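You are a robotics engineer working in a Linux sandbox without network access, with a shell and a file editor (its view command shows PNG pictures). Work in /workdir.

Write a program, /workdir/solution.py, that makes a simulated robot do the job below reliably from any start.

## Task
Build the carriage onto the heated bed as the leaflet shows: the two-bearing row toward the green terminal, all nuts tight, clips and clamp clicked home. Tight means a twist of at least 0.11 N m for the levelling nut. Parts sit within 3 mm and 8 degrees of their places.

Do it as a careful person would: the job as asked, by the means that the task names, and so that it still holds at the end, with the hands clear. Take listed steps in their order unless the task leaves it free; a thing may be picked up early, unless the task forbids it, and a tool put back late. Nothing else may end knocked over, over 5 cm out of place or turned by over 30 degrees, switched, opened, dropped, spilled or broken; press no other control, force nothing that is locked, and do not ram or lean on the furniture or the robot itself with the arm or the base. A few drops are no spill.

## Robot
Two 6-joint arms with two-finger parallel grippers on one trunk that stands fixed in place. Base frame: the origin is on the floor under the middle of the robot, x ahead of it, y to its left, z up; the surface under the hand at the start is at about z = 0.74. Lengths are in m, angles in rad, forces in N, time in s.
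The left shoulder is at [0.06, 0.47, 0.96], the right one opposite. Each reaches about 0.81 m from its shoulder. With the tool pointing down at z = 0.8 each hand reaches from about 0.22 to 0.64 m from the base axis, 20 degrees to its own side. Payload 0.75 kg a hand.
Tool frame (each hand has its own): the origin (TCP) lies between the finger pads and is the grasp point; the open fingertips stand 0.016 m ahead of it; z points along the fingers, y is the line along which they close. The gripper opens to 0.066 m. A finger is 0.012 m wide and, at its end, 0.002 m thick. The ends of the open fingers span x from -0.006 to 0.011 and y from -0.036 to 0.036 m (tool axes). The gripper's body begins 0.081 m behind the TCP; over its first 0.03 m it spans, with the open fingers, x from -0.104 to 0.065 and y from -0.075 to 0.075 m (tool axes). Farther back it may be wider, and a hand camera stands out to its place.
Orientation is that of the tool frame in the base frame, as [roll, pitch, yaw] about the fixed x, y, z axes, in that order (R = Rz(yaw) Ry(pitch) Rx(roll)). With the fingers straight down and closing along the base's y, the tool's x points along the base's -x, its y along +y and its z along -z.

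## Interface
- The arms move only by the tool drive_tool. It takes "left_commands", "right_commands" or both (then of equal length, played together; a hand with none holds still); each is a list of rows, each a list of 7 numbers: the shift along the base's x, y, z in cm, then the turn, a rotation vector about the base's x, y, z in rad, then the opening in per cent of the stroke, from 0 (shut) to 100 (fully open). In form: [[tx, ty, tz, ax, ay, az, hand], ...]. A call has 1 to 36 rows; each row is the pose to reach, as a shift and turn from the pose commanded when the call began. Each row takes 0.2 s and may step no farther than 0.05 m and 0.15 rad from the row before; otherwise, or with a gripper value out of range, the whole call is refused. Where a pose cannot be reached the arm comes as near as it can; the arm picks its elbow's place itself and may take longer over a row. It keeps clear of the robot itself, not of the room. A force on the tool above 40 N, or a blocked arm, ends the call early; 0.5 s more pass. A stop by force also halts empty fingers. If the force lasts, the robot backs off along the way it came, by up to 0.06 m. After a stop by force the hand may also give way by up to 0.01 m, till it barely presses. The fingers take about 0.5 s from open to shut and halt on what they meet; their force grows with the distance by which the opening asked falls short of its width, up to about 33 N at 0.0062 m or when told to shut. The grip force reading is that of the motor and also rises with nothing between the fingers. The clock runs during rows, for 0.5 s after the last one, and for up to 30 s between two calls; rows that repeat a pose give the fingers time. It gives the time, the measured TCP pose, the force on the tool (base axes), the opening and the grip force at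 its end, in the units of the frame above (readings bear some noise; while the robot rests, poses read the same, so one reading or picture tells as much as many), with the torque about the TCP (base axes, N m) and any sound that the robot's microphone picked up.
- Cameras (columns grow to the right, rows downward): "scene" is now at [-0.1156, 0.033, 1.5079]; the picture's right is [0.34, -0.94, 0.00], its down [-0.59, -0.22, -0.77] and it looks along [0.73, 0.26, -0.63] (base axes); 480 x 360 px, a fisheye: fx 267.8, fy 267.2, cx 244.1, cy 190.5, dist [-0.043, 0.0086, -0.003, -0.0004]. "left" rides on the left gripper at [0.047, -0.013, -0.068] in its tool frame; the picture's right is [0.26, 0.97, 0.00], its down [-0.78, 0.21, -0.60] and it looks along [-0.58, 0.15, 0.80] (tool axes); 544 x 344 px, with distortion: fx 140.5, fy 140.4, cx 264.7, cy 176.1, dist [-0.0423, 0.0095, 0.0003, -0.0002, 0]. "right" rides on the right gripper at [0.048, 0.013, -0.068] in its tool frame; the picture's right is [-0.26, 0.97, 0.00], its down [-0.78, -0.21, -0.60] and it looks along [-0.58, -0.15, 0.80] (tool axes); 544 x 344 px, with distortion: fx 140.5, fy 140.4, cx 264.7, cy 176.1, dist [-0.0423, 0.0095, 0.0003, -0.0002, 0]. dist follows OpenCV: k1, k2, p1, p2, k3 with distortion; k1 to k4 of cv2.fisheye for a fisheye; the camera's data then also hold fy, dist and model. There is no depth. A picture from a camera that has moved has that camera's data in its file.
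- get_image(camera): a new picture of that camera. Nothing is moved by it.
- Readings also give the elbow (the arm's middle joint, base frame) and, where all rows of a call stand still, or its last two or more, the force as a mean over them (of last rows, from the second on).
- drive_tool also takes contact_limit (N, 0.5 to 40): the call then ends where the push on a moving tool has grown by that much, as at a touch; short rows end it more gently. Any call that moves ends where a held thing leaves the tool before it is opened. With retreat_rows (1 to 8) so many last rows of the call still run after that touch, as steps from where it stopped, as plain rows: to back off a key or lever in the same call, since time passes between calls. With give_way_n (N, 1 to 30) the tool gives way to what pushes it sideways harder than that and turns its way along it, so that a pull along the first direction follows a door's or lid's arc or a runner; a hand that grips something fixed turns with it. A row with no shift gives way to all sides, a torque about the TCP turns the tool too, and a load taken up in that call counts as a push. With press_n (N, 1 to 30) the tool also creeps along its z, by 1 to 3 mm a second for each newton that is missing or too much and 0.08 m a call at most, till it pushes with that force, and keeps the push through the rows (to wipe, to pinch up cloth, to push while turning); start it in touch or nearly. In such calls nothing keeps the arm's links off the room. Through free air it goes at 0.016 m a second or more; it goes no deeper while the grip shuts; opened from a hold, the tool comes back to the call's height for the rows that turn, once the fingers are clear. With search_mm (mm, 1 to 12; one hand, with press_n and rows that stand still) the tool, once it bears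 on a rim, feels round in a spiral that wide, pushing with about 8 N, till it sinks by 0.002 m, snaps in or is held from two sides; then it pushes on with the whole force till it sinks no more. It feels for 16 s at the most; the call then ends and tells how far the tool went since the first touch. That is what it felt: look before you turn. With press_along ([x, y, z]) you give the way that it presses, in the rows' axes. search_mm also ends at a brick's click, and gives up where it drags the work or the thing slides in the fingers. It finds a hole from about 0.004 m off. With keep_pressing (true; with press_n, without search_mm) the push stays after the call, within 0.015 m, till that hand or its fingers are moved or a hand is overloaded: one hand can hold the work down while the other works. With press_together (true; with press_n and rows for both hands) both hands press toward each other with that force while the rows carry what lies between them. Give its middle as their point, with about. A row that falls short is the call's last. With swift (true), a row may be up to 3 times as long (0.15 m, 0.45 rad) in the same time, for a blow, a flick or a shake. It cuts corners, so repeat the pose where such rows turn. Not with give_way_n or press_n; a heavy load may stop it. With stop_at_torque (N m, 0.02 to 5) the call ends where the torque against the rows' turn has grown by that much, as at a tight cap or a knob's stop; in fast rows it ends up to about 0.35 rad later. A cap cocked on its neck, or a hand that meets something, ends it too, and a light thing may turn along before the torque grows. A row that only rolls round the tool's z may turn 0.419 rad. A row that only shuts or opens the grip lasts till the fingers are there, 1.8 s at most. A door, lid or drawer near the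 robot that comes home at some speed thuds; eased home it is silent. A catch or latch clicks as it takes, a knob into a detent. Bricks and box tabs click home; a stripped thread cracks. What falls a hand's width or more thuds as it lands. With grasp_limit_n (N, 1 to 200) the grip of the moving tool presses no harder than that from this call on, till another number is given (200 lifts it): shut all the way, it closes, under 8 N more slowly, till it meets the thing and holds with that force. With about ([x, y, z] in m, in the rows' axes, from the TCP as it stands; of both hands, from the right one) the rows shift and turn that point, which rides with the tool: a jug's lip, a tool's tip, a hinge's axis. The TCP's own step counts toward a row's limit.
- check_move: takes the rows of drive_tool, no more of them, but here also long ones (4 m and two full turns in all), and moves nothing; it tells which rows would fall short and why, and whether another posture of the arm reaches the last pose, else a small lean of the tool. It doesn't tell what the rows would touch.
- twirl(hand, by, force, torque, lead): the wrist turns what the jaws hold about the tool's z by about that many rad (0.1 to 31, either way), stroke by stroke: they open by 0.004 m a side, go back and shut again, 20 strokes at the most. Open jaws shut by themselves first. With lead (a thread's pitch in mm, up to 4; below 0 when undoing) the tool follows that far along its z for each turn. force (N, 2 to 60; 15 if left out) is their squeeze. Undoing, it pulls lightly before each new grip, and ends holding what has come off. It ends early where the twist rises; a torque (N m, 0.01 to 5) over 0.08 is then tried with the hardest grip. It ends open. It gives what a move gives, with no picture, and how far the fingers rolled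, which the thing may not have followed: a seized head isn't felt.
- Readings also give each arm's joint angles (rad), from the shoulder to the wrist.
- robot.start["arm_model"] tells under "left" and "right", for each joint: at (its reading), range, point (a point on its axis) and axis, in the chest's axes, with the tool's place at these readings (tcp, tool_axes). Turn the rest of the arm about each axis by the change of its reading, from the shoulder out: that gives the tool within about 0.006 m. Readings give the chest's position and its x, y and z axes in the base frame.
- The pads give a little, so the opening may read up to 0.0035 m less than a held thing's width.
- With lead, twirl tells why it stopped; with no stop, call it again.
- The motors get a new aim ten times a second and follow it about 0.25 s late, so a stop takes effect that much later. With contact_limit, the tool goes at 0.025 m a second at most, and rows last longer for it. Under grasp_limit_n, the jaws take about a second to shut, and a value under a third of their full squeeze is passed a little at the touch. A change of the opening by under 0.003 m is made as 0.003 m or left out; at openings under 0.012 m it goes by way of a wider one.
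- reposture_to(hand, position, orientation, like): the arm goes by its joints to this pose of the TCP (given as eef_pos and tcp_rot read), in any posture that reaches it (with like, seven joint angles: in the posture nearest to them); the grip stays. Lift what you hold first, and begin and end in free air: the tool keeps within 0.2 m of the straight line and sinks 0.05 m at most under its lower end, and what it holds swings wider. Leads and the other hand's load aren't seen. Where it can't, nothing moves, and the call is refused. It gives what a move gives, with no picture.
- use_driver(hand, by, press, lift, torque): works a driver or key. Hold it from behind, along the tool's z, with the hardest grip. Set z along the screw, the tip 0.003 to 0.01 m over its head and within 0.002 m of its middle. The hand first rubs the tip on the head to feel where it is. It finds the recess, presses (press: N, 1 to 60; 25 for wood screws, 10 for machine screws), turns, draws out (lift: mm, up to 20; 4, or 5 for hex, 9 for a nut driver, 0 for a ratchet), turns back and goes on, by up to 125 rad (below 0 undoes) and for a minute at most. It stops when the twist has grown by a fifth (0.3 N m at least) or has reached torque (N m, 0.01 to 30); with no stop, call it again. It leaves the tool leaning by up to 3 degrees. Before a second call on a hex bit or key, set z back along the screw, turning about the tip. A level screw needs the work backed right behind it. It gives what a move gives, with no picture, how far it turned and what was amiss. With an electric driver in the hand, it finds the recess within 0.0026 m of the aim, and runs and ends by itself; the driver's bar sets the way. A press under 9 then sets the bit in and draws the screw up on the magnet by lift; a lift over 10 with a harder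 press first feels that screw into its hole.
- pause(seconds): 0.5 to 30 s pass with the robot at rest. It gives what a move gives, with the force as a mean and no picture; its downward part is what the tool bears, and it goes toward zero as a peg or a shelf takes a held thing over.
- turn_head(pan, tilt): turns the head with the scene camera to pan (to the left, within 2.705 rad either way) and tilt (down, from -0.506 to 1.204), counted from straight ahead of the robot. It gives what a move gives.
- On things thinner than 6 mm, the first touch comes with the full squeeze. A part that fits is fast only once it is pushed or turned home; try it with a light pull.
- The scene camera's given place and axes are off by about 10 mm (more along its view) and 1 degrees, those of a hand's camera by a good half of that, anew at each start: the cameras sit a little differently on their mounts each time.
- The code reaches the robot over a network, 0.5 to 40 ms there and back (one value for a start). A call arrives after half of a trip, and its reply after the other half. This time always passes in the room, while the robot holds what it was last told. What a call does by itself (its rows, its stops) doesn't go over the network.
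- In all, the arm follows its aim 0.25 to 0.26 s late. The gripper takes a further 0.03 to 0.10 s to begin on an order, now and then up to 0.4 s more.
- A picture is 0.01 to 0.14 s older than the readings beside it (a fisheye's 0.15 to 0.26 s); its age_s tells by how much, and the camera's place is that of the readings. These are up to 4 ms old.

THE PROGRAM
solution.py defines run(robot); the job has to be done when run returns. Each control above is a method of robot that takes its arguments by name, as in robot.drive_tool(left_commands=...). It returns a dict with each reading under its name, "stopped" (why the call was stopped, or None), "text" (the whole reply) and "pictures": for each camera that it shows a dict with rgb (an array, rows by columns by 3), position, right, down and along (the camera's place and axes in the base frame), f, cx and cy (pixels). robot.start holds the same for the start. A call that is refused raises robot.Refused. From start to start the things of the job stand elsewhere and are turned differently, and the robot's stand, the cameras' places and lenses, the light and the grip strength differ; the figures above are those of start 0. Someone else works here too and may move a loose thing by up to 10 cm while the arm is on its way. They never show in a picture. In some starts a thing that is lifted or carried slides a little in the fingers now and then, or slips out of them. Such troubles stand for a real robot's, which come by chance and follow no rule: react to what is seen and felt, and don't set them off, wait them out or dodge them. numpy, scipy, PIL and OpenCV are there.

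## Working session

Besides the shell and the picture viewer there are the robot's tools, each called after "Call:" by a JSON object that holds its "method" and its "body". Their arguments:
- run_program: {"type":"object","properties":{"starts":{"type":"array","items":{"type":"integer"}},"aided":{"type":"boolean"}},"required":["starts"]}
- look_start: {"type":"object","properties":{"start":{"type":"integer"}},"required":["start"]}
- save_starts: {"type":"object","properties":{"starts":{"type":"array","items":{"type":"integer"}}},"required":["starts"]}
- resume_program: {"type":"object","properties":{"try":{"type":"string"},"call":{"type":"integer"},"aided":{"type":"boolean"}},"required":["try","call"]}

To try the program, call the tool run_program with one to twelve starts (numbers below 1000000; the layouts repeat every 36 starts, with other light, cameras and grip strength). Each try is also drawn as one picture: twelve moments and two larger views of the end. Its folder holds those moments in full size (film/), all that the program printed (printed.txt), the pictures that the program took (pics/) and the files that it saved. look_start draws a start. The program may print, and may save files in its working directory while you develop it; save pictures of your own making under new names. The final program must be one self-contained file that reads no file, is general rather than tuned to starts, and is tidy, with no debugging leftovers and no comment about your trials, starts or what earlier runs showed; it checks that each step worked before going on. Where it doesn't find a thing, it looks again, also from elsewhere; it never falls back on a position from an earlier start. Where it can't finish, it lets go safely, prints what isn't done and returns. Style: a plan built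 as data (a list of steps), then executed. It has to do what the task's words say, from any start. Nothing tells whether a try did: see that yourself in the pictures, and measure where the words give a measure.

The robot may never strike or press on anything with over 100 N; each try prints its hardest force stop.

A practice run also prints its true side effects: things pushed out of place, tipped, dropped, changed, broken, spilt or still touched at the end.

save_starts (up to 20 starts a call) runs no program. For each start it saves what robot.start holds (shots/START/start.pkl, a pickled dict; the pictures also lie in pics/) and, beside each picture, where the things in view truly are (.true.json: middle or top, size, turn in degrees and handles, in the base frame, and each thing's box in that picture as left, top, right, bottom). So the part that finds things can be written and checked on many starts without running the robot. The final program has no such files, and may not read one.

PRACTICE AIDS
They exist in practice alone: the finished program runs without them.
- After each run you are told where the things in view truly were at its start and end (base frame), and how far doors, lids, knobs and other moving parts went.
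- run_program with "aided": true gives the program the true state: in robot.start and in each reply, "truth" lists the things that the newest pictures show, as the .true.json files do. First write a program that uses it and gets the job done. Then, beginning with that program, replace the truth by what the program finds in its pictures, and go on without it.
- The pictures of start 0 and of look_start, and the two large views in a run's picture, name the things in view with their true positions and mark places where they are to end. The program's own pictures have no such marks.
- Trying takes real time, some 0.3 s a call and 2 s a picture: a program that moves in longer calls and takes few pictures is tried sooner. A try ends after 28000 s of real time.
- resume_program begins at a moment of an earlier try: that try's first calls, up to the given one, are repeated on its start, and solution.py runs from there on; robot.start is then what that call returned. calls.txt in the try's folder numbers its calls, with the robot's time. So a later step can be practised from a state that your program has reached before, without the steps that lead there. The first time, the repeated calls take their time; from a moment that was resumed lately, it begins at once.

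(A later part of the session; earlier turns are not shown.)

```bash
cd /workdir && cat src/e_bench.py
```

```text
# ---------------------------------------------------------------- how each part is held and where it belongs

LEANS = [0, 0.2, -0.2, 0.4, -0.4, 0.6, -0.6, 0.72, -0.72]
ALL_ROUND = [k * QUARTER + lean for k in range(4) for lean in LEANS]
ALONG_X, ALONG_Y, ALONG_Z = rot_z(QUARTER), np.eye(3), rot_of((QUARTER, 0, 0))
WIDE, NARROW = 0.015, 0.007                                  # the fingers' extra opening to take and to let go
Grasp = namedtuple("Grasp", "tool width opening wide narrow")


def pinches(closing, width, height, leans, depth=lambda lean: 0, aside=0):
    """Tool poses in a part's frame, the fingertips that deep beyond a point at a height on its z axis."""
    tools = [Pose((0, aside, height), closing @ rot_y(-lean) @ DOWN) @ Pose([0, 0, depth(lean)] - TIP)
             for lean in leans]
    opening = width + min(WIDE, 0.009 + width / 2)
    shapes = fingers(width, opening), fingers(width, width + NARROW)
    return [Grasp(tool, width, opening, *shapes) for tool in tools]


def down_to(below):
    """The depth at which a fingertip's lowest corner lies that far below the point."""
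    return lambda lean: (below - 0.006 * abs(np.sin(lean))) / np.cos(lean)


def turns(axis, count, flip=None):
    rounds = [Pose(R=rot_of(np.multiply(axis, 2 * np.pi * k / count))) for k in range(count)]
    return rounds + ([Pose(R=rot_of(np.multiply(flip, np.pi))) @ pose for pose in rounds] if flip else [])


class Fitting:
    """How a kind of part is mounted. Its seats lie on a base; one that is off catches on a rim above its seat."""

    def __init__(self, base, seats, height, rim, symmetries, grasps, regrasps=(), force=200, clicks=False):
        self.base, self.rim, self.symmetries, self.force, self.clicks = base, rim, symmetries, force, clicks
        self.levels = [*np.arange(rim - 0.012, 0.004, -0.011), -0.001] if rim > 0.006 else []
        self.seats = [Pose(seat).raised(height) for seat in seats]
        self.grasps, self.mounting = [*grasps, *regrasps], range(len(grasps))


MIDDLE = [np.zeros(3)]
NUT_TRAVEL, NUT_PITCH = 0.0048, 0.0007
FITTINGS = {
    SPACER: Fitting(BED, SCREWS, 0.009, 0.037, turns(UP, 16, (1, 0, 0)),
                    pinches(ALONG_Y, 0.015, 0, LEANS + [0.85], down_to(0.0055)),
                    pinches(ALONG_X, 0.015, 0.002, [0.95], down_to(0.0055), aside=-0.003)),
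    PLATE: Fitting(BED, MIDDLE, 0.022, 0.018, [Pose()],
                   [grasp for closing in (ALONG_Y, rot_z(np.pi))
                    for grasp in pinches(closing, 0.004, 0.003, np.arange(-0.6, 0.65, 0.1), down_to(0.002))]),
    NUT: Fitting(BED, SCREWS, 0.036, 0.0095, turns(UP, 16),
                 pinches(ALONG_Y, 0.039, 0.0035, LEANS + [0.85], down_to(0.006)),
                 pinches(ALONG_X, 0.039, 0.0035, [0.95], down_to(0.006), aside=-0.003)
                 + pinches(ALONG_Y, 0.039, -0.002, [np.pi - 0.85, np.pi + 0.85], lambda lean: 0.005)),
    BEARING: Fitting(PLATE, CRADLES, 0.0115, 0.006, turns((1, 0, 0), 32, (0, 0, 1)),
                     pinches(ALONG_X, 0.045, 0, [0], lambda lean: -0.001),
                     pinches(ALONG_Y, 0.015, 0, [0, 0.3, 0.6, 0.85], down_to(0.004)), force=20),
    CLIP: Fitting(PLATE, CRADLES, 0.012, 0.009, turns(UP, 2), pinches(ALONG_Y, 0.029, 0.003, ALL_ROUND),
                  pinches(ALONG_X, 0.014, 0.007, ALL_ROUND) + pinches(ALONG_Z, 0.024, 0, ALL_ROUND, aside=0.0125)
                  + pinches(ALONG_Z.T, 0.024, 0, ALL_ROUND, aside=0.0125), clicks=True),
    CLAMP: Fitting(PLATE, MIDDLE, 0.009, 0.006, turns(UP, 2), pinches(ALONG_X, 0.030, 0.002, ALL_ROUND),
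                   pinches(ALONG_Y, 0.012, 0.002, ALL_ROUND) + pinches(ALONG_Z, 0.018, 0, ALL_ROUND)
                   + pinches(ALONG_Z.T, 0.018, 0, ALL_ROUND), clicks=True)}


# ---------------------------------------------------------------- what stands on the table

def slab(x0, x1, y0, y1, z=0):
    return np.c_[rectangle(x0, x1, y0, y1), np.full(4, z)] / 1000


BED_SLAB, REST_SLAB, RACK_SLAB = slab(-90, 90, -90, 90, 1), slab(-50, 50, -50, 50, -3), slab(-56, 56, -20, 20)
PLATE_SLABS = [slab(-57, 57, -47.5, 47.5), slab(57, 83, -83, 83), slab(-83, -57, -83, 83)]
BED_RIM, TERMINAL_BLOCK = outline(BED_SLAB, 0.01)[:, 0], cloud(prism(TERMINAL, 0, 11), 6)
BED_FIXTURES = [TERMINAL_BLOCK] + [slab(-2, 2, -2, 2, 37) + screw for screw in SCREWS]
CRADLE_BLOCKS = [slab(-26, 26, -4, 4, 9), slab(-10, 10, -14, 14, 9), slab(-10, 10, -10, 10, 13)]
PLATE_FIXTURES = [slab(-7, 7, -2, 2, 6)] + [cradle + block for cradle in CRADLES for block in CRADLE_BLOCKS]
RACK_SEATS = [flat(x, 0, QUARTER, 0.0075) for x in (-0.04, 0, 0.04)]
RACK_RIBS = [seat @ slab(-6, 6, y - 3, y + 3) for seat in RACK_SEATS for y in (-11, 11)]
PLATE.points, PLATE.radius, PLATE.rests = np.concatenate(PLATE_SLABS) - 0.003 * UP, 0.118, [Pose()]


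class Part:
    """A part of the carriage; `seat` is the number of the seat that it is mounted on."""

    def __init__(self, kind, pose, seat=None):
        self.kind, self.pose, self.seat = kind, pose, seat
        self.moves, self.inspected = 0, False
        self.turned, self.twists, self.stiff, self.tight = 0.0, [0.0], False, False

    @property
    def body(self):
        return self.pose @ self.kind.points

    @property
    def sunk(self):
        """How far a nut has gone down its screw."""
        return min(NUT_TRAVEL, self.turned * NUT_PITCH / (2 * np.pi))


def heights_of(solids):
    """The map of the tops of convex solids, each given by points."""
    heights = np.zeros(Map.X.shape, np.float32)
    for points in sorted(solids, key=lambda points: points[:, 2].max()):
        hull = cv2.convexHull(np.round(16 * cells(points)[:, ::-1]).astype(np.int32))
        cv2.fillConvexPoly(heights, hull, float(points[:, 2].max()), cv2.LINE_4, 4)
    return heights


def room_around(solids):
    """The map of the distances to the nearest solid."""
    return cv2.distanceTransform((heights_of(solids) == 0).astype(np.uint8), cv2.DIST_L2, 5) * Map.STEP


class Bench:
    """What is known of the things on the table."""

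    def __init__(self, mat):
        self.mat, self.bed, self.rest, self.rack, self.plate, self.parts = mat, None, None, None, None, []
        self.clutter, self.handled, self.vacated = np.zeros(Map.X.shape, np.float32), False, []

    def base(self, kind):
        return self.bed if FITTINGS[kind].base is BED else self.plate.pose

    def top_board(self):
        return (PLATE, self.plate.pose) if self.mounted(PLATE) else (BED, self.bed)

    def plate_astray(self):
        """Whether the plate has come to lie on the bed, but not on its seat."""
        over_a_screw = np.abs(self.plate.pose.inv() @ (self.bed @ SCREWS))[:, :2].max(1).min() < 0.1
        return self.plate.seat is None and over_a_screw and norm(self.plate.pose.p - self.rest.p) > 0.02

    def covers(self):
        """What hides the edges of the top board; the bed's do not show where it juts out over the table's edge."""
        if self.mounted(PLATE):
            return [part.body for part in self.mounted() if part.kind in (NUT, BEARING, CLIP, CLAMP)]
        rim = self.bed @ BED_RIM
        return [part.body for part in self.mounted()] + [self.bed @ TERMINAL_BLOCK, rim[~self.on_mat(rim, 0.015)]]

    def seat(self, kind, number):
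        return self.base(kind) @ FITTINGS[kind].seats[number]

    def loose(self, kind=None):
        return [part for part in self.parts if part.seat is None and kind in (None, part.kind)]

    def mounted(self, kind=None):
        return [part for part in self.parts if part.seat is not None and kind in (None, part.kind)]

    def missing(self, kind):
        return kind.count - sum(part.kind is kind for part in self.parts)

    def empty_seats(self, kind):
        return sorted(set(range(len(FITTINGS[kind].seats))) - {part.seat for part in self.mounted(kind)})

    def shift_base(self, board, pose):
        """Note that the bed or the mounted plate, and so all that is built on it, is at this pose."""
        change = pose @ (self.bed if board is BED else self.plate.pose).inv()
        change.R = rot_z(change.yaw)
        self.bed = change @ self.bed
        for part in self.mounted():
            part.pose = change @ part.pose

    def reseat(self):
        """Note that all that is mounted sits on its seat."""
        for part in sorted(self.mounted(), key=lambda part: part.kind is not PLATE):
            part.pose = self.seat(part.kind, part.seat).raised(-part.sunk)

    def on_mat(self, points, margin=0.0):
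        return (np.abs((self.mat.inv() @ points)[..., :2] - MAT_SIZE / 2) < MAT_SIZE / 2 + margin).all(-1)

    def slabs(self, without=None):
        return [self.bed @ BED_SLAB, self.rest @ REST_SLAB, self.rack @ RACK_SLAB,
                *(self.plate.pose @ points for points in PLATE_SLABS if self.plate is not without)]

    def solids(self, without=None, beside=None):
        """All solids, apart from one part and from the small ones that are centred on a point."""
        small = [self.bed @ points for points in BED_FIXTURES] + [self.rack @ points for points in RACK_RIBS]
        small += [self.plate.pose @ points for points in PLATE_FIXTURES if self.plate is not without]
        small += [part.body for part in self.parts if part not in (without, self.plate)]
        return self.slabs(without) + [points for points in small
                                      if beside is None or norm((points.mean(0) - beside)[:2]) > 0.008]

    def unclaimed(self, margin=0.005):
        """The map of the places where no known part lies."""
        return np.all([norm(Map.XY - part.pose.p[:2]) > part.kind.radius + margin
                       for part in self.parts if part.kind in KINDS] + [Map.X > 0], 0)

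    def overlaps(self, points):
        """Whether a body would lie partly within a known part."""
        tops = heights_of([part.body for part in self.parts if part.kind in KINDS])
        return (at(tops, points) > points[:, 2]).mean() > 0.08

    def note_clutter(self, mosaic, seen):
        """Mark what lies beside the mat and belongs to other work."""
        pale = (mosaic.min(2) > 130) & (np.ptp(mosaic, axis=2) < 60)
        odd = seen & ~pale & ~is_wood(mosaic) & ~self.on_mat(GRID, 0.035) & self.unclaimed(0.008)
        odd = cv2.erode((odd & ((self.mat.inv() @ GRID)[..., 0] > 0)).astype(np.float32), np.ones((3, 3)))
        self.clutter = (TABLE + 0.03) * cv2.dilate(odd, np.ones((7, 7)))


class Relief:
    """Judges how tight the room is for a gripper."""

    def __init__(self, bench, solids):
        heights = heights_of(solids)
        grown = [cv2.dilate(heights, cv2.getStructuringElement(cv2.MORPH_ELLIPSE, (n, n))) for n in (3, 9)]
        self.layers, self.to_mat = np.dstack([heights, *grown, bench.clutter]), bench.mat.inv()

    def crowding(self, tool, shape):
        body = (tool @ BODY) - 0.005 * UP
        points = np.r_[tool @ shape, body]
        touching, tight, near, clutter = (at(self.layers, points) - points[:, 2:]).max(0)
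        if touching > 0.002 or points[:, 2].min() < TABLE + 0.001:
            return np.inf
        x, y, z = (self.to_mat @ body).T
        beyond = np.maximum(x - MAT_SIZE[0], np.abs(y - MAT_SIZE[1] / 2) - MAT_SIZE[1] / 2 - 0.04)
        return (np.clip(tight / 0.004, 0, 1.2) + 0.3 * np.clip(near / 0.005, 0, 1)
                + 2 * (clutter > 0) + 8 * max(0, (2.5 * beyond - z).max()))


# ---------------------------------------------------------------- planning the moves of parts

Move = namedtuple("Move", "cost arm grasp pick place")
SIGHT = np.array([-0.47, 0, 0.88])                           # from a hand's camera to what the hand holds
DETOUR = 0.9                                                 # the cost of putting a part down on the way


def options(arms, relief, kind, pose, grasps=None, mounting=False):
    """For each arm and grasp that can serve a part at this pose, the least cost and the tool's pose."""
    fitting, found = FITTINGS[kind], {}
    steepest = 0.87 if fitting.clicks else 0.97
    turned = [pose @ symmetry for symmetry in fitting.symmetries]
    for number, frame in product(range(len(fitting.grasps)) if grasps is None else grasps, turned):
        grasp = fitting.grasps[number]
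        tool = frame @ grasp.tool
        if -tool.R[2, 2] < np.cos(steepest) or abs(tool.R[2, 1]) > (0.3 if kind is PLATE else 0.12):
            continue
        slant = (2 if kind is PLATE else 0.5) * (1 - tool.R[2, 2] ** 2)
        if mounting:
            slant += 0.6 * (1 - (tool.R[2] @ SIGHT) ** 2) + 2.5 * (kind is BEARING and -tool.R[2, 2] < 0.9)
        costs = {arm: arm.strain(tool) + slant for arm in arms}
        costs = {arm: cost for arm, cost in costs.items() if cost < found.get((arm, number), [np.inf])[0]}
        crowding = relief.crowding(tool, grasp.narrow if mounting else grasp.wide) if costs else np.inf
        for arm, cost in costs.items():
            if cost + crowding < found.get((arm, number), [np.inf])[0]:
                found[arm, number] = (cost + crowding, tool)
    return found


def ways_to_take(arms, bench, part):
    return options(arms, Relief(bench, bench.solids(part, part.pose.p)), part.kind, part.pose)


def ways_to_mount(arms, bench, kind, pose):
    return options(arms, Relief(bench, bench.solids(None, pose.p)), kind, pose, FITTINGS[kind].mounting, True)


def least(ways, others):
    """The ways and those of the others that cost less."""
    return {**ways, **{key: way for key, way in others.items() if way[0] < ways.get(key, [np.inf])[0]}}


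def cheapest(kind, picks, places):
    moves = [Move(picks[key][0] + places[key][0], key[0], FITTINGS[kind].grasps[key[1]], picks[key][1], places[key][1])
             for key in picks if key in places]
    return min(moves, key=lambda move: move.cost, default=Move(np.inf, None, None, None, None))


def free_spots(bench, part, keep_free):
    """Costs and places on the mat with room around them, spread out: a few for each arm and a few for both."""
    points = GRID[::5, ::5].reshape(-1, 3)
    room = at(room_around(bench.solids(part) + keep_free), points) - part.kind.radius
    reaches, spots = [norm((points - shoulder)[:, :2]) for shoulder in SHOULDER.values()], []
    free = bench.on_mat(points, -0.02) & (room > 0.012)
    for reach in [*reaches, np.max(reaches, 0)] * 4:
        costs = np.abs(points[:, 1]) + 4 * np.maximum(0, np.abs(reach - 0.45) - 0.08) + 15 * np.maximum(0, 0.04 - room)
        for i in np.flatnonzero(free)[np.argsort(costs[free])[:1]]:
            spots.append((0.5 * costs[i], points[i]))
            free &= norm(points - points[i]) > 0.05
    return spots


def plan_set_down(arms, bench, part, picks, places=None, keep_free=()):
    """The best move to a free spot; given places, the first of the best chain of moves that ends at one of them."""
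    kind, relief, stops = part.kind, Relief(bench, bench.solids(part)), []
    spots = [(0, bench.rest.p)] if kind is PLATE else free_spots(bench, part, list(keep_free))
    tumble = places and (FITTINGS[kind].clicks or kind is NUT and part.pose.R[2, 2] < 0)
    for (cost, spot), rest in product(spots, kind.rests[:2] if tumble else kind.rests[:1]):
        for turn in turns(UP, 1 if len(sliding(kind, rest)) == 2 else 4 if kind is PLATE else 12):
            pose = Pose(spot, turn.R @ (bench.rest.R if kind is PLATE else np.eye(3))) @ rest
            stops.append((DETOUR + cost, options(arms, relief, kind, pose)))
    chains = {}
    for _ in range(4):
        onward = least(places or {}, chains)
        for toll, there in stops:
            toll += cheapest(kind, there, onward).cost if places else 0
            chains = least(chains, {key: (cost + toll, tool) for key, (cost, tool) in there.items()})
    return cheapest(kind, picks, chains)


def plan_mounting(arms, bench, kind):
    """The next part of a kind, its move, and the seat that this leads to (None if it is only set down anew)."""
    parts, seats = bench.loose(kind), bench.empty_seats(kind)
    if not parts:
        raise Trouble(f"no {kind.name} is in sight")
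    picks = [ways_to_take(arms, bench, part) for part in parts]
    places = [ways_to_mount(arms, bench, kind, bench.seat(kind, seat)) for seat in seats]
    moves = [[cheapest(kind, a, b) for b in places] for a in picks]
    costs = np.array([[min(move.cost, 4) if a else 9 for move in row] for row, a in zip(moves, picks)])
    i, k = min(zip(*linear_sum_assignment(costs)), key=lambda pair: costs[pair])
    move, seat = moves[i][k], seats[k]
    if move.cost > DETOUR + 0.6 and picks[i] and places[k]:
        detour = plan_set_down(arms, bench, parts[i], picks[i], places[k])
        move, seat = (detour, None) if detour.cost + 0.3 * parts[i].moves < move.cost else (move, seat)
    if move.arm is None:
        raise Trouble(f"no way was found to move a {kind.name}")
    return parts[i], move, seat


# ---------------------------------------------------------------- planning where the bed is worked on

UPRIGHT_REACH = 0.59                                         # from a shoulder, with the fingers straight down
NEAREST_NUT = 0.266                                          # the least x at which a hand can turn round
SCREW_GRASPS = (pinches(ALONG_Y, 0.004, 0.031, [0.4, 0.6, 0.8], down_to(0.006))
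                + pinches(rot_z(np.pi), 0.004, 0.031, [-0.25, -0.45, -0.65], down_to(0.006)))
NUT_GRASPS = pinches(ALONG_Y, 0.039, 0.037, [0.2, 0.4, 0.6, 0.8], down_to(0.004))
Haul = namedtuple("Haul", "path grasps tools")


def screw_reach(bed):
    return np.min([norm((bed @ SCREWS - shoulder)[:, :2]) for shoulder in SHOULDER.values()], 0)


def reserved(path):
    """What the bed sweeps on its path, and some room for the hands around its end."""
    return [pose @ BED_SLAB for pose in path] + [path[-1] @ slab(-98, 98, -98, 98)]


def in_the_way(bench, path):
    room = room_around(reserved(path))
    return [part for part in bench.loose() if part.kind not in (PLATE, BEARING)
            and at(room, part.body).min() < 0.01]


def screw_grips(arm, relief, points, grasps):
    """The costs, the grasps and the tool's poses for leading a screw's top along points."""
    grips = []
    for grasp, aside in product(grasps, (0.3, -0.3, 0.7, -0.7)):
        tools = [flat(*point[:2], arm.outward(points.mean(0)) + aside, point[2]) @ grasp.tool for point in points]
        grips.append((max(arm.strain(tool) + relief.crowding(tool, grasp.wide) for tool in tools[::4]), grasp, tools))
    return [grip for grip in grips if grip[0] < np.inf]


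def gap_between(a, b):
    return cKDTree(a @ BODY).query(b @ BODY)[0].min()


def plan_haul(arms, bench):
    """A path for the bed to where every nut can be turned from above, with a screw for each hand to lead it by."""
    bed, tall = bench.bed, np.concatenate(BED_FIXTURES)
    low_room = room_around([bench.rest @ REST_SLAB, bench.rack @ RACK_SLAB])
    hand_room = room_around([bench.rack @ slab(-40, 40, -20, 20)])
    high_room = room_around([bench.plate.pose @ points for points in PLATE_SLABS if bench.plate.seat is None])
    loose = np.array([part.pose.p for part in bench.loose() if part.kind not in (PLATE, BEARING)]).reshape(-1, 3)
    square, shares, hauls = bed.yaw - wrap(bed.yaw, QUARTER), np.linspace(0, 1, 13), []
    for x, y, turn in product(np.arange(0.33, 0.47, 0.01), np.arange(-0.14, 0.15, 0.01), np.arange(-0.6, 0.65, 0.1)):
        goal = flat(x, y, square + turn, bed.p[2])
        reach, overhang = screw_reach(goal).max(), -0.02 - (bench.mat.inv() @ (goal @ BED_SLAB))[:, 0].min()
        if reach > UPRIGHT_REACH or overhang > 0.045 or (goal @ SCREWS)[:, 0].min() < NEAREST_NUT:
            continue
        for bend in (1, 0.6, 1.7, 0.35, 3):
            path = [flat(*(bed.p + (goal.p - bed.p) * [s ** max(1, bend), s ** max(1, 1 / bend), 0])[:2],
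                         bed.yaw + s * wrap(goal.yaw - bed.yaw), bed.p[2]) for s in shares]
            gaps = np.array([min(at(low_room, pose @ BED_RIM).min(), at(high_room, pose @ tall).min())
                             for pose in path])
            if (gaps >= np.minimum(0.008, gaps[0] - 0.002 + 0.01 * shares)).all():
                crowd = (np.min([np.abs(pose.inv() @ loose)[:, :2].max(1) for pose in path], 0) < 0.115).sum()
                hauls.append((2 * norm(goal.p - bed.p) + 0.5 * abs(wrap(goal.yaw - bed.yaw)) + 0.15 * crowd + 4 * abs(y)
                              + 25 * max(0, reach - 0.565) + 20 * max(0, overhang) + 30 * max(0, 0.02 - gaps[4:].min())
                              + 80 * max(0, 0.03 - at(hand_room, goal @ BED_RIM).min()), path))
                break
    relief = Relief(bench, [points for points in bench.solids() if (np.abs(bed.inv() @ points)[:, :2] > 0.093).any()])
    plate_picks = ways_to_take(arms, bench, bench.plate)
    for _, path in sorted(hauls, key=lambda haul: haul[0])[:60]:
        plate_places = options(arms, Relief(bench, []), PLATE, path[-1] @ FITTINGS[PLATE].seats[0])
        if bench.plate.seat is None and cheapest(PLATE, plate_picks, plate_places).cost > 1.7:
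            continue
        tracks = [np.array([pose @ screw for pose in path]) for screw in SCREWS]
        grips = [[screw_grips(arm, relief, track, SCREW_GRASPS if seat in bench.empty_seats(NUT) else NUT_GRASPS)
                  for seat, track in enumerate(tracks)] for arm in arms]
        pairs = [pair for i, k in product(range(4), repeat=2) for pair in product(grips[0][i], grips[1][k])
                 if (i - k) % 2 and ((tracks[i] - tracks[k])[:, 1] * arms[0].sign).min() > 0.06]
        for pair in sorted(pairs, key=lambda pair: pair[0][0] + pair[1][0]):
            _, grasps, tools = zip(*pair)
            if min(map(gap_between, tools[0][::4], tools[1][::4])) > 0.04:
                return Haul(path, grasps, tools)
    raise Trouble("no way was found to draw the bed nearer")
```

```bash
cd /workdir && cat src/f_job.py | head -330
```

```text
# ---------------------------------------------------------------- the work

# For the left arm, mirrored for the right: x, y, z, the camera's heading, the lean and its heading.
VIEWS = [(0.36, 0.3, 0.87, 0.8, 0, 0), (0.38, 0.2, 0.86, 0, 0, 0), (0.40, 0.2, 0.86, 0, -0.4, 0),
         (0.40, 0.15, 0.86, 1.5, 0.4, 1.5), (0.40, 0.15, 0.86, 1.5, 0.5, -1.5), (0.38, 0.05, 0.86, 1.3, 0, 0),
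         (0.38, 0.05, 0.86, 0, 0, 0), (0.5, 0, 0.86, 0.6, 0.55, -0.8), (0.5, 0, 0.86, -0.8, 0.55, -0.8),
         (0.56, 0.05, 0.86, -2, 0.6, -0.7), (0.45, 0.2, 0.86, -3, 0, 0), (0.38, 0.2, 0.86, -1.5, 0, 0)]
FRINGE = [(0.1, -0.1, 0), (0.25, -0.1, 0), (0.37, -0.09, 0), (0.44, 0.04, 0), (0.1, 0.6, 0), (0.28, 0.6, 0)]
PLATE_FALLS = (0, 0.0078, 0.0258, -0.0142)                   # its rest, its seat, the screws' tips, the table
NUT_OPENING, NUT_STROKE = 0.056, 2.85
NUT_FREE_TURN = 34.3                                         # rad that a nut runs at least before it bears
NUT_SNUG, NUT_TIGHT = 0.19, 0.27                             # N m as read, the wrist's own friction included


class Search:
    """Chooses where to try a part next. One that comes down in vain sinks the deeper the nearer it is to its seat."""

    SPOTS = np.stack(np.meshgrid(*[np.arange(-20, 21) * 0.0003] * 2, [0]), -1)[:, :, 0]

    def __init__(self, spread):
        self.odds = (1 + (norm(self.SPOTS) / spread) ** 2 / 4) ** -3
        self.slips, self.misfits = [np.zeros(3)], []

    def aim(self):
        odds = self.odds.copy()
        if self.misfits:
            level = np.sum(self.misfits, 0) / (len(self.misfits) + 0.5)
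            odds *= np.prod((1 + ((self.misfits - level) / 0.0005) ** 2 / 5) ** -3, 0)
            odds /= (1 + (level / 0.0014) ** 2) ** 2
        return self.SPOTS.reshape(-1, 3)[np.argmax(blurred(odds / odds.max(), 2))] - np.mean(self.slips, 0)

    def missed(self, aimed, reached, over_rim):
        reached = reached * [1, 1, 0]
        distance = norm(self.SPOTS - reached)
        self.odds *= 1 - 0.9 * np.exp(-0.5 * (distance / 0.0008) ** 2)
        self.misfits.append(over_rim + 0.0029 - 0.7 * np.minimum(distance, 0.0045))
        self.slips.append(np.clip(reached - aimed, -0.003, 0.003))


class Job:
    def __init__(self, robot):
        self.robot, self.bench = robot, None
        self.arms = [Arm(robot, side) for side in ("right", "left")]

    # ------------------------------------------------------------ looking

    def park(self, arm):
        rest = tool_pose((0.25, 0.38 * arm.sign, 0.99), 0)
        if arm.adrift or norm(arm.pose.p - rest.p) > 0.03:
            arm.travel(rest)
            arm.anchor()

    def use(self, arm):
        for other in self.arms:
            if other is not arm or arm.adrift:
                self.park(other)
        return arm

    def look(self, arm):
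        return arm.look(self.bench.mat)

    def tour(self, arm, mat):
        """Pictures of the arm's half of the table."""
        low, high = mat.p[1] + 0.03, mat.p[1] + MAT_SIZE[1] - 0.03
        poses = [tool_pose((x, np.clip(arm.sign * y, low, high), z), arm.sign * yaw, lean, arm.sign * toward)
                 for x, y, z, yaw, lean, toward in VIEWS]
        for x, inset, yaw in ((0.3, 0.15, -0.2), (0.31, 0.03, 0), (0.18, 0.03, 0.3), (0.05, 0.03, 0)):
            point = mat @ [x, MAT_SIZE[1] / 2 + arm.sign * (MAT_SIZE[1] / 2 - inset), 0.125]
            leaning = (tool_pose(point, arm.sign * yaw, lean, arm.outward(point)) for lean in (0, 0.2, 0.4, 0.6))
            poses += [pose for pose in leaning if arm.slack(pose) > 0.2][:1]
        self.use(arm).opening, shots = STROKE, []
        for pose in poses:
            arm.travel(pose, rest=1)
            shots.append(arm.look(mat))
        self.park(arm)
        return shots

    def view(self, point, sides):
        """Pictures of a point from nearby, from that many sides."""
        relief, views, shots = Relief(self.bench, self.bench.solids()), [], []
        for arm, yaw, lean in product(self.arms, np.arange(12) * np.pi / 6, (0, 0.3, 0.6, 0.8)):
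            pose = tool_pose(point, yaw, lean, arm.outward(point)) @ Pose((0.04, 0, -0.09 / np.cos(lean)))
            views.append((arm.strain(pose) + relief.crowding(pose, fingers(STROKE)) + 0.5 * lean, yaw, arm, pose))
        views = sorted((view for view in views if view[0] < 2), key=lambda view: view[0])
        while views and len(shots) < sides:
            _, yaw, arm, pose = views[0]
            self.use(arm).opening = STROKE
            arm.travel(pose, rest=1)
            shots.append(self.look(arm))
            views = [view for view in views if abs(wrap(view[1] - yaw)) > 1]
        return shots

    def spot_mat(self):
        for pan, tilt in ((0, 0.9), (0.3, 0.8), (-0.3, 0.8)):
            self.robot.turn_head(pan=pan, tilt=tilt)
            mat = find_mat(Shot(self.robot.get_image(camera="scene")["pictures"]["scene"]))
            if mat:
                return mat
        raise Trouble("the mat is not in sight")

    def survey(self):
        """Free the hands, look over the table and take stock; the first time, gauge the arms on the mat's lines."""
        self.clear_hands()
        mat = self.bench.mat if self.bench else self.spot_mat()
        shots = {arm.side: self.tour(arm, mat) for arm in self.arms}
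        if not self.bench:
            mat, share = calibrate([arm.rig for arm in self.arms], shots, mat)
            say("mat", mat.p, mat.yaw, share)  #D
            if share < 0.6:
                raise Trouble("the arms could not be gauged on the mat")
            self.bench = Bench(mat)
            self.robot.keep("survey", shots)  #D
        shots = sum(shots.values(), [])
        self.find_boards(shots)
        self.find_mounted(shots)
        self.find_loose(shots)

    def find_board(self, board, shots, last, tops=(0,)):
        """A board's pose: where it was last, or else wherever it shows, at one of these heights over its usual one."""
        fits = [board.fit(shots, last, leeway(0.005, 0, 0, 0.05))] if last else []
        for top in board.top + np.array(tops):
            if any(share > 0.55 for _, share in fits):
                break
            guess = board.locate(Map.mosaic(shots, top)[0], self.bench.on_mat(GRID, 0.02))
            fits += [board.fit(shots, flat(*guess.p[:2], guess.yaw, top), leeway(0.01, 0, 0, 0.1))] if guess else []
        for _ in range(2):
            if len(tops) > 1 and all(share < 0.55 for _, share in fits):
                fits += [board.fit(shots, pose, leeway(0.01, 0.01, 0.2, 0.1)) for pose, _ in best_first(fits)[:3]]
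        pose, share = max(fits, key=lambda fit: fit[1], default=(None, 0))
        say("board", board.name, [round(f, 2) for _, f in fits], round(share, 2), pose and mm(pose.p), pose and self.robot.off(board, pose.p))  #D
        if share < 0.3:
            raise Trouble(f"the {board.name} is not in sight")
        return pose

    def find_boards(self, shots):
        bench = self.bench
        bench.rack = self.find_board(RACK, shots, bench.rack)
        if bench.mounted(PLATE):
            covered = [shot.covered(bench.covers()) for shot in shots]
            seated = bench.plate.pose.p[2] - PLATE.top
            return bench.shift_base(PLATE, self.find_board(PLATE, covered, bench.plate.pose, [seated]))
        plate = self.find_board(PLATE, shots, bench.plate and bench.plate.pose, PLATE_FALLS if bench.rest else [0])
        covers = [plate @ points for points in PLATE_SLABS] + (bench.covers() if bench.bed else [])
        bed = self.find_board(BED, [shot.covered(covers) for shot in shots], bench.bed)
        bench.plate, bench.rest, bench.bed = Part(PLATE, plate), bench.rest or plate, bench.bed or bed
        bench.shift_base(BED, bed)
        off = bench.seat(PLATE, 0).inv() @ plate
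        if norm(off.p) < 0.004 and abs(off.yaw) < 0.05:
            bench.plate.seat = 0

    def find_mounted(self, shots):
        """See which seats are taken, as far as they are not built over."""
        bench, known = self.bench, {(part.kind, part.seat): part for part in self.bench.mounted()}
        built_over = {SPACER: range(4) if bench.plate.seat == 0 or bench.plate_astray() else (),
                      BEARING: [part.seat for part in bench.mounted(CLIP)]}
        bench.parts = [bench.plate]
        for kind in KINDS if bench.plate.seat == 0 else [SPACER]:
            for seat in range(kind.count):
                part, pose = known.get((kind, seat)), bench.seat(kind, seat)
                near = clearest(shots, pose.p, 0.7 * kind.radius, 4)
                if near and seat not in built_over.get(kind, ()):
                    found, fit = kind.fit(near, pose, leeway(0.003, 0.002, 0, 0))
                    if part or fit > 0.6: say("stock seat", kind.name, seat, round(fit, 2), mm(found.p - pose.p))  #D
                    there = norm((found.p - pose.p)[:2]) < 0.005 and found.p[2] < pose.p[2] + 0.004
                    part = (part or Part(kind, pose, seat)) if there and fit > (0.64 if part else 0.72) else None
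                bench.parts += [part] if part else []

    def find_loose(self, shots):
        """Find the parts that are not mounted: on the mat as they usually lie, then farther afield and any way up."""
        bench, floor = self.bench, np.maximum(heights_of(self.bench.slabs()), TABLE)
        for pose in (bench.rack @ seat for seat in RACK_SEATS):
            fit = BEARING.fit(clearest(shots, pose.p, 0.015, 4), pose, leeway(0.002, 0, 0, 0))[1]
            say("stock rack", round(fit, 2))  #D
            bench.parts += [Part(BEARING, pose)] if fit > 0.6 and bench.missing(BEARING) else []
        x, y, _ = np.moveaxis(bench.mat.inv() @ GRID, 2, 0)
        for thorough in (False, True):
            shots = shots + [shot for spot in FRINGE * thorough for shot in self.view(bench.mat @ spot, 1)]
            mosaic, seen = Map.mosaic(shots, floor + 0.01)
            bare = blurred(is_wood(mosaic), 10) > 0.3
            region = (x > -0.04) & ((x < 0.39) | (x < 0.55) & bare) & (bench.clutter == 0)
            region &= np.abs(y - MAT_SIZE[1] / 2) < MAT_SIZE[1] / 2 + (0.2 if thorough else 0.045)
            plain = (blurred(is_table(mosaic) & seen, 12) > 0.65) & (room_around(bench.slabs()) > 0.004)
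            for kind in filter(bench.missing, KINDS):
                where = region & bench.unclaimed() & (plain | (kind is not BEARING))
                rests = kind.rests if thorough or bench.handled else kind.rests[:1]
                found = find_parts(kind, shots, mosaic, floor, where, rests)
                say("stock", kind.name, bench.missing(kind), [(round(f, 2), *mm(p.p)[:2], self.robot.off(kind, p.p)) for p, f in found if f > 0.6])  #D
                self.claim(kind, found, floor, 0.4 if thorough else 0.75)
            if not any(map(bench.missing, KINDS)):
                return bench.note_clutter(mosaic, seen)

    def claim(self, kind, found, floor, poorest):
        """Take the best finds for the missing parts; look closer at those that are in any doubt."""
        bench, enough = self.bench, {CLIP: 0.7, BEARING: 0.75, CLAMP: 0.8}.get(kind, 0.85)

        def doubt(pose):
            return 0.1 * ~bench.on_mat(pose.p, -0.02) + 0.1 * sum(norm(pose.p - p) < 0.006 for p in bench.vacated)

        for pose, fit in sorted(found, key=lambda find: doubt(find[0]) - find[1]):
            if not bench.missing(kind) or fit < poorest or bench.overlaps(pose @ kind.points):
                continue
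            if doubt(pose) or fit < (0.96 if kind is NUT else 0.9):
                spot = np.r_[pose.p[:2], at(floor, pose.p)]
                pose, fit = recognise(kind, self.view(spot, 2), spot, kind.rests)
                say("stock close", kind.name, round(fit, 2), mm(pose.p), self.robot.off(kind, pose.p))  #D
            if fit >= enough and not bench.overlaps(pose @ kind.points):
                bench.parts.append(Part(kind, pose))

    def inspect(self, part):
        """Tell the clamp's socket from its slot by close looks at both."""
        relief, shots = Relief(self.bench, self.bench.solids()), []
        along = np.arctan2(part.pose.R[1, 2], part.pose.R[0, 2])
        for yaw in (along, along + np.pi):
            poses = [tool_pose(part.pose.p + 0.03 * UP, yaw + aside, lean) @ Pose(-TIP)
                     for aside in (0, 0.5, -0.5) for lean in (0.7, 0.5, 0.25, 0, -0.3, -0.6)]
            views = [(arm.strain(pose) + relief.crowding(pose, fingers(0.05)) + 0.05 * (i % 6) + 0.2 * (i > 5),
                      arm, pose) for arm in self.arms for i, pose in enumerate(poses)]
            cost, arm, pose = min(views, key=lambda view: view[0])
            if cost < np.inf:
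                self.use(arm).opening = 0.05
                arm.travel(pose, rest=1)
                shots.append(self.look(arm))
        ways = [part.pose, part.pose @ Pose(R=rot_y(np.pi))]
        fits = [[CLAMP.fit([shot], pose, sliding(CLAMP, pose))[1] for shot in shots] for pose in ways]
        say("inspect", np.round(fits, 4).tolist(), [self.robot.askew(CLAMP, pose) for pose in ways])  #D
        if np.max(fits, initial=0) < 0.8:
            raise Trouble("the clamp is no longer where it was")
        part.pose, part.inspected = ways[np.argmin(np.log(1.001 - np.array(fits)).sum(1))], True

    def check_hold(self, arm):
        """See where the part sits in the fingers, if need be against another background; they hide a bearing."""
        kind, tool = arm.load.kind, arm.pose
        if arm.width < (0.04 if kind is BEARING else 0.002):
            raise Trouble(f"the {kind.name} is no longer in the fingers")
        if kind is BEARING:
            return
        motions = np.array([np.r_[0.003 * np.cross(tool.R[:, 1], UP), 0, 0, 0], np.r_[0.002 * tool.R[:, 1], 0, 0, 0],
                            np.r_[0.0012 * UP, 0, 0, 0]])
        motions = leeway(0.002, 0.001, 0.02, 0.02) if kind is PLATE else motions
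        for aside, enough in ((0, 0.8), (0.03, 0.7), (-0.03, 0.6)):
            if aside:
                arm.move(tool @ Pose((0, aside, 0)), rest=1)
            pose, fit = kind.fit([self.look(arm)], arm.pose @ arm.hold, motions)
            say(f"  [{self.robot.n}] hold", kind.name, round(fit, 2), mm(pose.p - (arm.pose @ arm.hold).p), "w", arm.width, self.robot.off(kind, pose.p))  #D
            if fit > (0.3 if kind is PLATE else enough):
                arm.hold = arm.pose.inv() @ pose
                return
        raise Trouble(f"the {kind.name} is not in the fingers as it should be")

    def check_base(self, arm):
        """See where the mounted plate or else the bed is, rolling the hand round until enough of its edges show."""
        bench, shots, start = self.bench, [], arm.joints
        board, last = bench.top_board()
        for roll in (0, 1.2, 2.4):
            if roll:
                arm.follow([start - np.sign(start[5]) * roll * ROLL], rest=1)
            load = [arm.pose @ arm.hold @ arm.load.kind.points] if arm.load else []
            shots.append(self.look(arm).covered(bench.covers() + load))
            pose, share = board.fit(shots, last, leeway(0.004, 0, 0, 0.03), fewest=6)
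            shown = board.shown(shots, last)
            if share > 0.45 and shown.min() >= 8 and shown.sum() >= 22:
                break
        if roll:
            arm.follow([start])
        say(f"  [{self.robot.n}] base", board.name, roll, board.shown(shots, last), round(share, 2), mm(pose.p - last.p), np.degrees(wrap(pose.yaw - last.yaw)).round(2), self.robot.off(board, pose.p))  #D
        if share < 0.3:
            raise Trouble(f"the {board.name} is no longer where it was")
        bench.shift_base(board, pose)

    # ------------------------------------------------------------ taking and setting down

    def take(self, part, move):
        self.grasp(part, move)
        move.arm.move(move.arm.pose.raised(0.02), above(move.arm.pose), step=0.015)

    def grasp(self, part, move):
        if move.arm is None:
            raise Trouble(f"no way was found to take a {part.kind.name}")
        arm, kind, hold = self.use(move.arm), part.kind, move.pick.inv() @ part.pose
        say(f"[{self.robot.n}] take", kind.name, arm.side, mm(part.pose.p), round(move.cost, 2), "leans", lean_of(move.pick), lean_of(move.place))  #D
        arm.opening, arm.trying = move.grasp.opening, [move.pick]
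        arm.travel(move.pick.raised(0.06))
        arm.rehearse(move.pick.raised(0.045))
        shot = self.look(arm)
        if kind is PLATE:
            pose, fit = PLATE.fit([shot], part.pose, leeway(0.004, 0, 0, 0.03))
        else:
            alike = [other.body for other in self.bench.loose()
                     if other is not part and other.kind in (NUT, SPACER, CLIP)]
            pose, fit = kind.fit([shot.without(alike)], part.pose, sliding(kind, part.pose))
        say(f"  [{self.robot.n}] hover", round(fit, 2), mm(pose.p - part.pose.p), self.robot.off(kind, pose.p))  #D
        if fit < (0.3 if kind is PLATE else 0.5 if kind is BEARING else 0.8):
            self.bench.vacated.append(part.pose.p)
            raise Trouble(f"a {kind.name} is no longer where it was")
        if kind is BEARING and norm(self.bench.rack.p - part.pose.p) < 0.05:
            rack, fit = RACK.fit([shot], self.bench.rack, leeway(0.003, 0, 0, 0.03))
            racked = rack @ self.bench.rack.inv() @ part.pose
            pose = racked if fit > 0.4 and norm(racked.p - part.pose.p) < norm(pose.p - part.pose.p) + 0.003 else pose
            say("    rack", round(fit, 2), mm(pose.p - part.pose.p), self.robot.off(kind, pose.p))  #D
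        part.pose, goal, self.bench.handled = pose, pose @ hold.inv(), True
        if not arm.come_down(goal, 0.024, 0.002):
            raise Trouble(f"the fingers did not get down beside a {kind.name}")
        if kind is PLATE:
            arm.lower(goal.raised(-0.005))
            show(arm, goal, "touch")  #D
        if abs(arm.grip(0, FITTINGS[kind].force) - move.grasp.width) > 0.004:
            show(arm, goal, "bad grip")  #D
            self.bench.vacated.append(part.pose.p)
            raise Trouble(f"the grip on a {kind.name} failed")
        x, _, z = arm.pose.inv() @ pose.p
        arm.load, arm.hold, arm.trying = part, Pose((x, hold.p[1], z), hold.R), []

    def let_go(self, arm):
        """Open the fingers and, in the same call, rise from the part."""
        here, opening = arm.pose, [arm.aim] * 3
        aims = arm.aims(arm.route(here, here.raised(0.012), 0.006)
                        + arm.route(here.raised(0.012), here.raised(0.045), 0.02))
        arm.opening, arm.load, arm.trying = min(STROKE, arm.width + NARROW), None, []
        arm.drive(opening + aims + aims[-1:], grasp_limit_n=200)

    def set_down(self, arm, pose):
        part, goal = arm.load, pose @ arm.hold.inv()
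        arm.trying = [goal]
        arm.travel(goal.raised(0.03))
        arm.rehearse(goal.raised(0.012))
        arm.dip(goal, 0.008)
        show(arm, goal, "set down")  #D
        part.pose, part.moves = pose.shifted((arm.pose.p - goal.p) * [1, 1, 0]), part.moves + 1
        self.let_go(arm)
```

```bash
cd /workdir && cat src/f_job.py | tail -n +331
```

```text
    def shift(self, part, move):
        """Take a part and set it down elsewhere."""
        before = part.pose
        self.take(part, move)
        self.set_down(move.arm, move.place @ move.pick.inv() @ before)

    def put_aside(self, part, keep_free=()):
        picks = ways_to_take(self.arms, self.bench, part)
        self.shift(part, plan_set_down(self.arms, self.bench, part, picks, keep_free=keep_free))

    # ------------------------------------------------------------ the bed

    def draw_bed(self):
        """Clear a way and draw the bed to where its nuts can be turned from above."""
        bench = self.bench
        for _ in range(3):
            if screw_reach(bench.bed).max() < UPRIGHT_REACH + (0.012 if bench.mounted() else 0.003):
                return
            haul, planned = plan_haul(self.arms, bench), bench.bed
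            say("haul", mm(haul.path[-1].p), np.degrees(haul.path[-1].yaw).round(), [lean_of(g[0]) for g in haul.tools])  #D
            for part in in_the_way(bench, haul.path):
                self.put_aside(part, reserved(haul.path))
            self.lead_bed(haul, planned)
        raise Trouble("the bed did not come within reach")

    def clear_bed(self):
        """Take off what has fallen onto the bed or the plate."""
        bench = self.bench
        if bench.plate_astray():
            self.put_aside(bench.plate)
            self.survey()
        for part in bench.loose():
            if part.kind is not PLATE and np.abs(bench.bed.inv() @ part.pose.p)[:2].max() < 0.09:
                self.put_aside(part)

    def lead_bed(self, haul, planned):
        starts = []
        for arm, grasp, tools in zip(self.arms, haul.grasps, haul.tools):
            arm.opening = grasp.width + 0.016
            arm.travel(above(tools[0]).shifted([0, 0.09 * arm.sign, 0.02]))
        for arm, tools in zip(self.arms, haul.tools):
            arm.move(above(tools[0]), rest=1)
            self.check_base(arm)
            starts.append(self.bench.bed @ planned.inv() @ tools[0])
            arm.rehearse(starts[-1].raised(0.03))
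            if not arm.come_down(starts[-1], 0.018, 0.003):
                raise Trouble("the fingers did not get down beside a screw of the bed")
        for arm, grasp in zip(self.arms, haul.grasps):
            if not -0.0028 < arm.grip(0, 15) - grasp.width < 0.004:
                raise Trouble("the grip on a screw of the bed failed")
        paths = {arm: [arm.joints_for(a.toward(b, share)) + arm.bias
                       for a, b in zip([start] + tools[1:], tools[1:]) for share in (0.5, 1)]
                 for arm, start, tools in zip(self.arms, starts, haul.tools)}
        for _ in range(2):
            aims = {arm: arm.aims(paths[arm]) for arm in self.arms}
            count = max(map(len, aims.values()))
            drive(self.robot, {arm: rows + rows[-1:] * (count - len(rows)) for arm, rows in aims.items()})
            for arm, tools in zip(self.arms, haul.tools): show(arm, tools[-1], "hauled")  #D
            paths = {arm: [paths[arm][-1] + arm.joints_for(tools[-1]) - arm.joints]
                     for arm, tools in zip(self.arms, haul.tools)}
        for arm in self.arms:
            arm.relax()
            arm.grip(arm.width + 0.012)
        self.bench.shift_base(BED, haul.path[-1])
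        shots = []
        for arm in self.arms:
            arm.move(above(arm.pose), rest=1)
            shots.append(self.look(arm))
        board, pose = self.bench.top_board()
        self.bench.shift_base(board, self.find_board(board, shots, pose, [pose.p[2] - board.top]))
        for arm in self.arms:
            arm.move(arm.pose.shifted([0, 0.09 * arm.sign, 0.02]))

    # ------------------------------------------------------------ mounting

    def mount(self, kind, count):
        """Go on until that many parts of a kind are mounted."""
        bench = self.bench
        for _ in range(8):
            for part in bench.mounted(kind):
                if FITTINGS[kind].clicks and not part.tight:
                    self.press_again(part)
            if len(bench.mounted(kind)) >= count:
                return
            for part in bench.loose(kind) if kind is CLAMP else []:
                if not part.inspected:
                    self.inspect(part)
            part, move, seat = plan_mounting(self.arms, bench, kind)
            if seat is None:
                self.shift(part, move)
                continue
            way_round = bench.seat(kind, seat).inv() @ move.place @ move.pick.inv() @ part.pose
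            if kind is PLATE:
                self.use(move.arm).travel(above(move.place), rest=1)
                self.check_base(move.arm)
            self.take(part, move)
            self.insert(move.arm, seat, way_round)
        raise Trouble(f"no {kind.name} came to lie so that it could be mounted")

    def insert(self, arm, seat, way_round):
        bench, part = self.bench, arm.load
        kind, fitting = part.kind, FITTINGS[part.kind]

        def tool(height):
            return (bench.seat(kind, seat) @ way_round).raised(height) @ arm.hold.inv()

        def height():
            return (arm.pose @ arm.hold).p[2] - bench.seat(kind, seat).p[2]

        def sinks(offset):
            """Go down step by step for as long as the part follows."""
            arm.dip(tool(fitting.rim - 0.006).shifted(offset), 0.010)
            reached = arm.pose.p - tool(0).p
            say(f"  [{self.robot.n}] tap", mm(offset)[:2], "h", mm(height()), "xy", mm(reached)[:2], "F", (arm.force[2] - unloaded).round(1), self.robot.gap(kind, seat))  #D
            if norm((reached - offset)[:2]) > 0.008:
                raise Trouble(f"the hand is held off the seat of a {kind.name}")
            search.missed(offset, reached, height() - fitting.rim)
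            slip = np.clip(np.median(perches or [0]) - fitting.rim, 0, 0.003)
            beside = kind is BEARING and norm(reached[:2]) > 0.004
            if beside or height() > fitting.rim - 0.003 + fitting.clicks * min(0.0015, 0.0002 * tap):
                perches.append(height())
                return False
            for level in fitting.levels:
                arm.lower(tool(level).shifted(offset))
                say(f"  [{self.robot.n}] low h", mm(height()), "F", (arm.force[2] - unloaded).round(1), self.robot.gap(kind, seat))  #D
                if height() > level + 0.0045 + slip:
                    return False
            return not fitting.clicks or self.press_home(arm, unloaded)

        arm.trying = [tool(0)]
        for tap in range(8 if kind is BEARING else 24):
            if tap % 8 == 0:
                arm.travel(above(tool(fitting.rim + 0.03)), rest=1, step=0.02 if kind is PLATE else 0.03)
                if kind is not PLATE:
                    self.check_base(arm)
                self.check_hold(arm)
                arm.rehearse(tool(fitting.rim + 0.008), 2)
                search, perches, unloaded = Search(0.0011 + 0.0001 * tap), [], arm.force[2]
            if sinks(search.aim()):
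                break
            if height() < fitting.rim - 0.003:
                arm.move(tool(fitting.rim + 0.008), step=0.006)
        else:
            raise Trouble(f"a {kind.name} did not go onto its seat")
        part.pose, part.seat, part.tight = bench.seat(kind, seat), seat, fitting.clicks
        self.let_go(arm)
        part.tight = fitting.clicks and arm.clicked
        self.check_seated(part, self.look(arm))

    def press_home(self, arm, unloaded):
        """Press harder step by step until the part clicks; gives whether it did."""
        arm.sounds = ""
        for _ in range(10):
            if arm.sounds or arm.force[2] - unloaded > 28 or norm(arm.force) > 33:
                break
            arm.press(4)
            say(f"  [{self.robot.n}] press F", (arm.force[2] - unloaded).round(1), mm(arm.pose.p), arm.sounds)  #D
        arm.relax()
        return arm.clicked

    def press_again(self, part):
        """Make sure of a part that sits on its seat but was not heard to click."""
        ways = ways_to_mount(self.arms, self.bench, part.kind, part.pose)
        move = cheapest(part.kind, ways, ways)
        self.grasp(part, move)
        self.press_home(move.arm, move.arm.force[2])
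        part.tight = True
        self.let_go(move.arm)

    def check_seated(self, part, shot):
        kind = part.kind
        motions = leeway(0.003, 0.001, 0, 0.02) if kind is PLATE else leeway(0.004, 0, 0, 0)
        pose, fit = kind.fit([shot], part.pose, motions)
        say(f"  [{self.robot.n}] seated", kind.name, round(fit, 2), mm(pose.p - part.pose.p), self.robot.gap(kind, part.seat))  #D
        if fit < (0.3 if kind is PLATE else 0.65) or norm(pose.p - part.pose.p) > 0.004:
            part.seat = None
            raise Trouble(f"a {kind.name} does not sit on its seat")
        if kind is PLATE:
            part.pose = pose

    # ------------------------------------------------------------ tightening

    def tighten(self, seat):
        """Turn a nut down stroke by stroke, until the twist at the wrist shows that it is tight."""
        bench = self.bench
        nut = next(part for part in bench.mounted(NUT) if part.seat == seat)
        if nut.tight:
            return
        arm = self.use(min(self.arms, key=lambda arm: norm((nut.pose.p - SHOULDER[arm.side])[:2])))

        def tool():
            point = bench.seat(NUT, seat).p + 0.011 * UP
            for lean in (0, 0.025, 0.05, 0.075):
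                pose = tool_pose(point, arm.outward(point), lean)
                if arm.slack(pose.raised(0.05)) > 0.06:
                    return arm.rig.tool(arm.joints_for(pose) * (1 - ROLL) - NUT_STROKE * ROLL)
            raise Trouble("a nut is out of reach")

        arm.opening = NUT_OPENING
        arm.travel(tool().raised(0.045), rest=1)
        self.check_base(arm)
        bench.reseat()
        arm.rehearse(tool().raised(0.026))
        for _ in range(12):
            pose, fit = NUT.fit([self.look(arm)], nut.pose, sliding(NUT, nut.pose))
            if fit < 0.7:
                raise Trouble("a nut is no longer where it was")
            bench.shift_base(BED, bench.bed.shifted(pose.p - nut.pose.p))
            if norm(arm.pose.p - tool().p) > 0.004:
                if not arm.come_down(tool(), 0.018, 0.0022):
                    raise Trouble("the fingers did not get down beside a nut")
                arm.relax(0.3)
            show(arm, tool(), f"stroke {_} fit {fit:.2f}")  #D
            if abs(arm.grip(0) - 0.038) > 0.003:
                raise Trouble("the grip on a nut failed")
            self.turn_nut(arm, nut)
            bench.reseat()
            if nut.tight:
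                return self.let_go(arm)
            arm.grip(NUT_OPENING)
            arm.roll(-NUT_STROKE)
        raise Trouble("a nut did not come tight")

    def turn_nut(self, arm, nut):
        """One stroke: in one go while the nut surely runs free, else in steps that end once it is tight."""
        twists = nut.twists
        while arm.aim[5] < NUT_STROKE - 0.01 and not nut.tight:
            step = 0.15 if max(twists[-3:]) > NUT_SNUG else 0.4 if nut.stiff else max(0.4, NUT_FREE_TURN - nut.turned)
            angle = min(NUT_STROKE, arm.aim[5] + step)
            nut.turned, nut.stiff = nut.turned + angle - arm.aim[5], True
            arm.roll(angle, **({"stop_at_torque": 0.25} if step > 1 else {}))
            nut.stiff = step < 1 or arm.twist > NUT_SNUG
            say(f"  [{self.robot.n}] turned {nut.turned:.1f} twist {arm.twist:.2f}", arm.width, self.robot.gap(NUT, nut.seat), self.robot.near("bed", np.zeros(3))["yaw"] if self.robot.truth else "")  #D
            if arm.width < 0.034:
                raise Trouble("a nut slipped from the fingers")
            twists.append(arm.twist)
            nut.tight = sum(twist > NUT_TIGHT for twist in twists[-4:]) > 1 or min(twists[-7:]) > NUT_SNUG

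    # ------------------------------------------------------------ finishing, and starting afresh after trouble

    def finish(self):
        """Look the carriage over and take the hands away."""
        self.find_mounted(self.view(self.bench.plate.pose.p, 4))
        self.clear_hands()
        for kind in filter(self.bench.missing, KINDS):
            raise Trouble(f"a {kind.name} is missing from the carriage")

    def clear_hands(self):
        """Let go of what is mounted, put back what is not, and take the arms away."""
        for arm in self.arms:
            arm.failed, arm.trying = arm.failed + arm.trying, []
            if arm.load and (arm.width < 0.002 or arm.load.seat is not None):
                arm.load = None
            if arm.opening == 0:
                arm.relax()
            if arm.opening == 0 and not arm.load:
                self.let_go(arm)
            if arm.pose.p[2] < TRAVEL - 0.01:
                arm.move(above(arm.pose), step=0.015)
        for arm in self.arms:
            arm.adrift = True
            self.park(arm)
        for arm in self.arms:
            if arm.load and arm.width > 0.002:
                self.set_down(arm, arm.load.pose)
                self.park(arm)
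            arm.load = None


PLAN = [("look over the table", Job.survey),
        ("draw the bed within reach", Job.draw_bed),
        ("clear the bed of stray parts", Job.clear_bed),
        *[(f"put on spacer {n}", Job.mount, SPACER, n) for n in (1, 2, 3, 4)],
        ("put on the plate", Job.mount, PLATE, 1),
        *[(f"put on nut {n}", Job.mount, NUT, n) for n in (1, 2, 3, 4)],
        *[(f"tighten nut {seat + 1}", Job.tighten, seat) for seat in (0, 2, 1, 3)],
        *[(f"lay in bearing {n}", Job.mount, BEARING, n) for n in (1, 2, 3)],
        *[(f"click home clip {n}", Job.mount, CLIP, n) for n in (1, 2, 3)],
        ("click home the belt clamp", Job.mount, CLAMP, 1),
        ("check the carriage", Job.finish)]
ATTEMPTS = 6


def run(robot):
    """Work through the plan. After any trouble it is taken from the top: steps whose work still holds pass at once."""
    robot = Rec(robot)  #D
    job, failures, number = robot.restored() or Job(robot), Counter(), robot.first  #D
    #F job, failures, number = Job(robot), Counter(), 0
    while number < len(PLAN) and max(failures.values(), default=0) < ATTEMPTS:
        title, action, *details = PLAN[number]
        robot.checkpoint(job, number, title)  #D
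        if number >= robot.last: return robot.save()  #D
        try:
            action(job, *details)
            number += 1
        except Exception as trouble:
            print(f"{title}: {trouble}")
            if not isinstance(trouble, Trouble): say(traceback.format_exc())  #D
            say(f"TROUBLE [{robot.n}] {title}: {trouble}")  #D
            if robot.strict: return robot.save()  #D
            failures[number] += 1
            number = 0
    if number == len(PLAN):
        print("The carriage is built.")
        return robot.save()  #D
        #F return
    try:
        job.clear_hands()
    except Exception as trouble:
        print(f"The hands could not be taken away: {trouble}")
    print("Not done:", "; ".join(step[0] for step in PLAN[max(failures):]))
    robot.save()  #D
```

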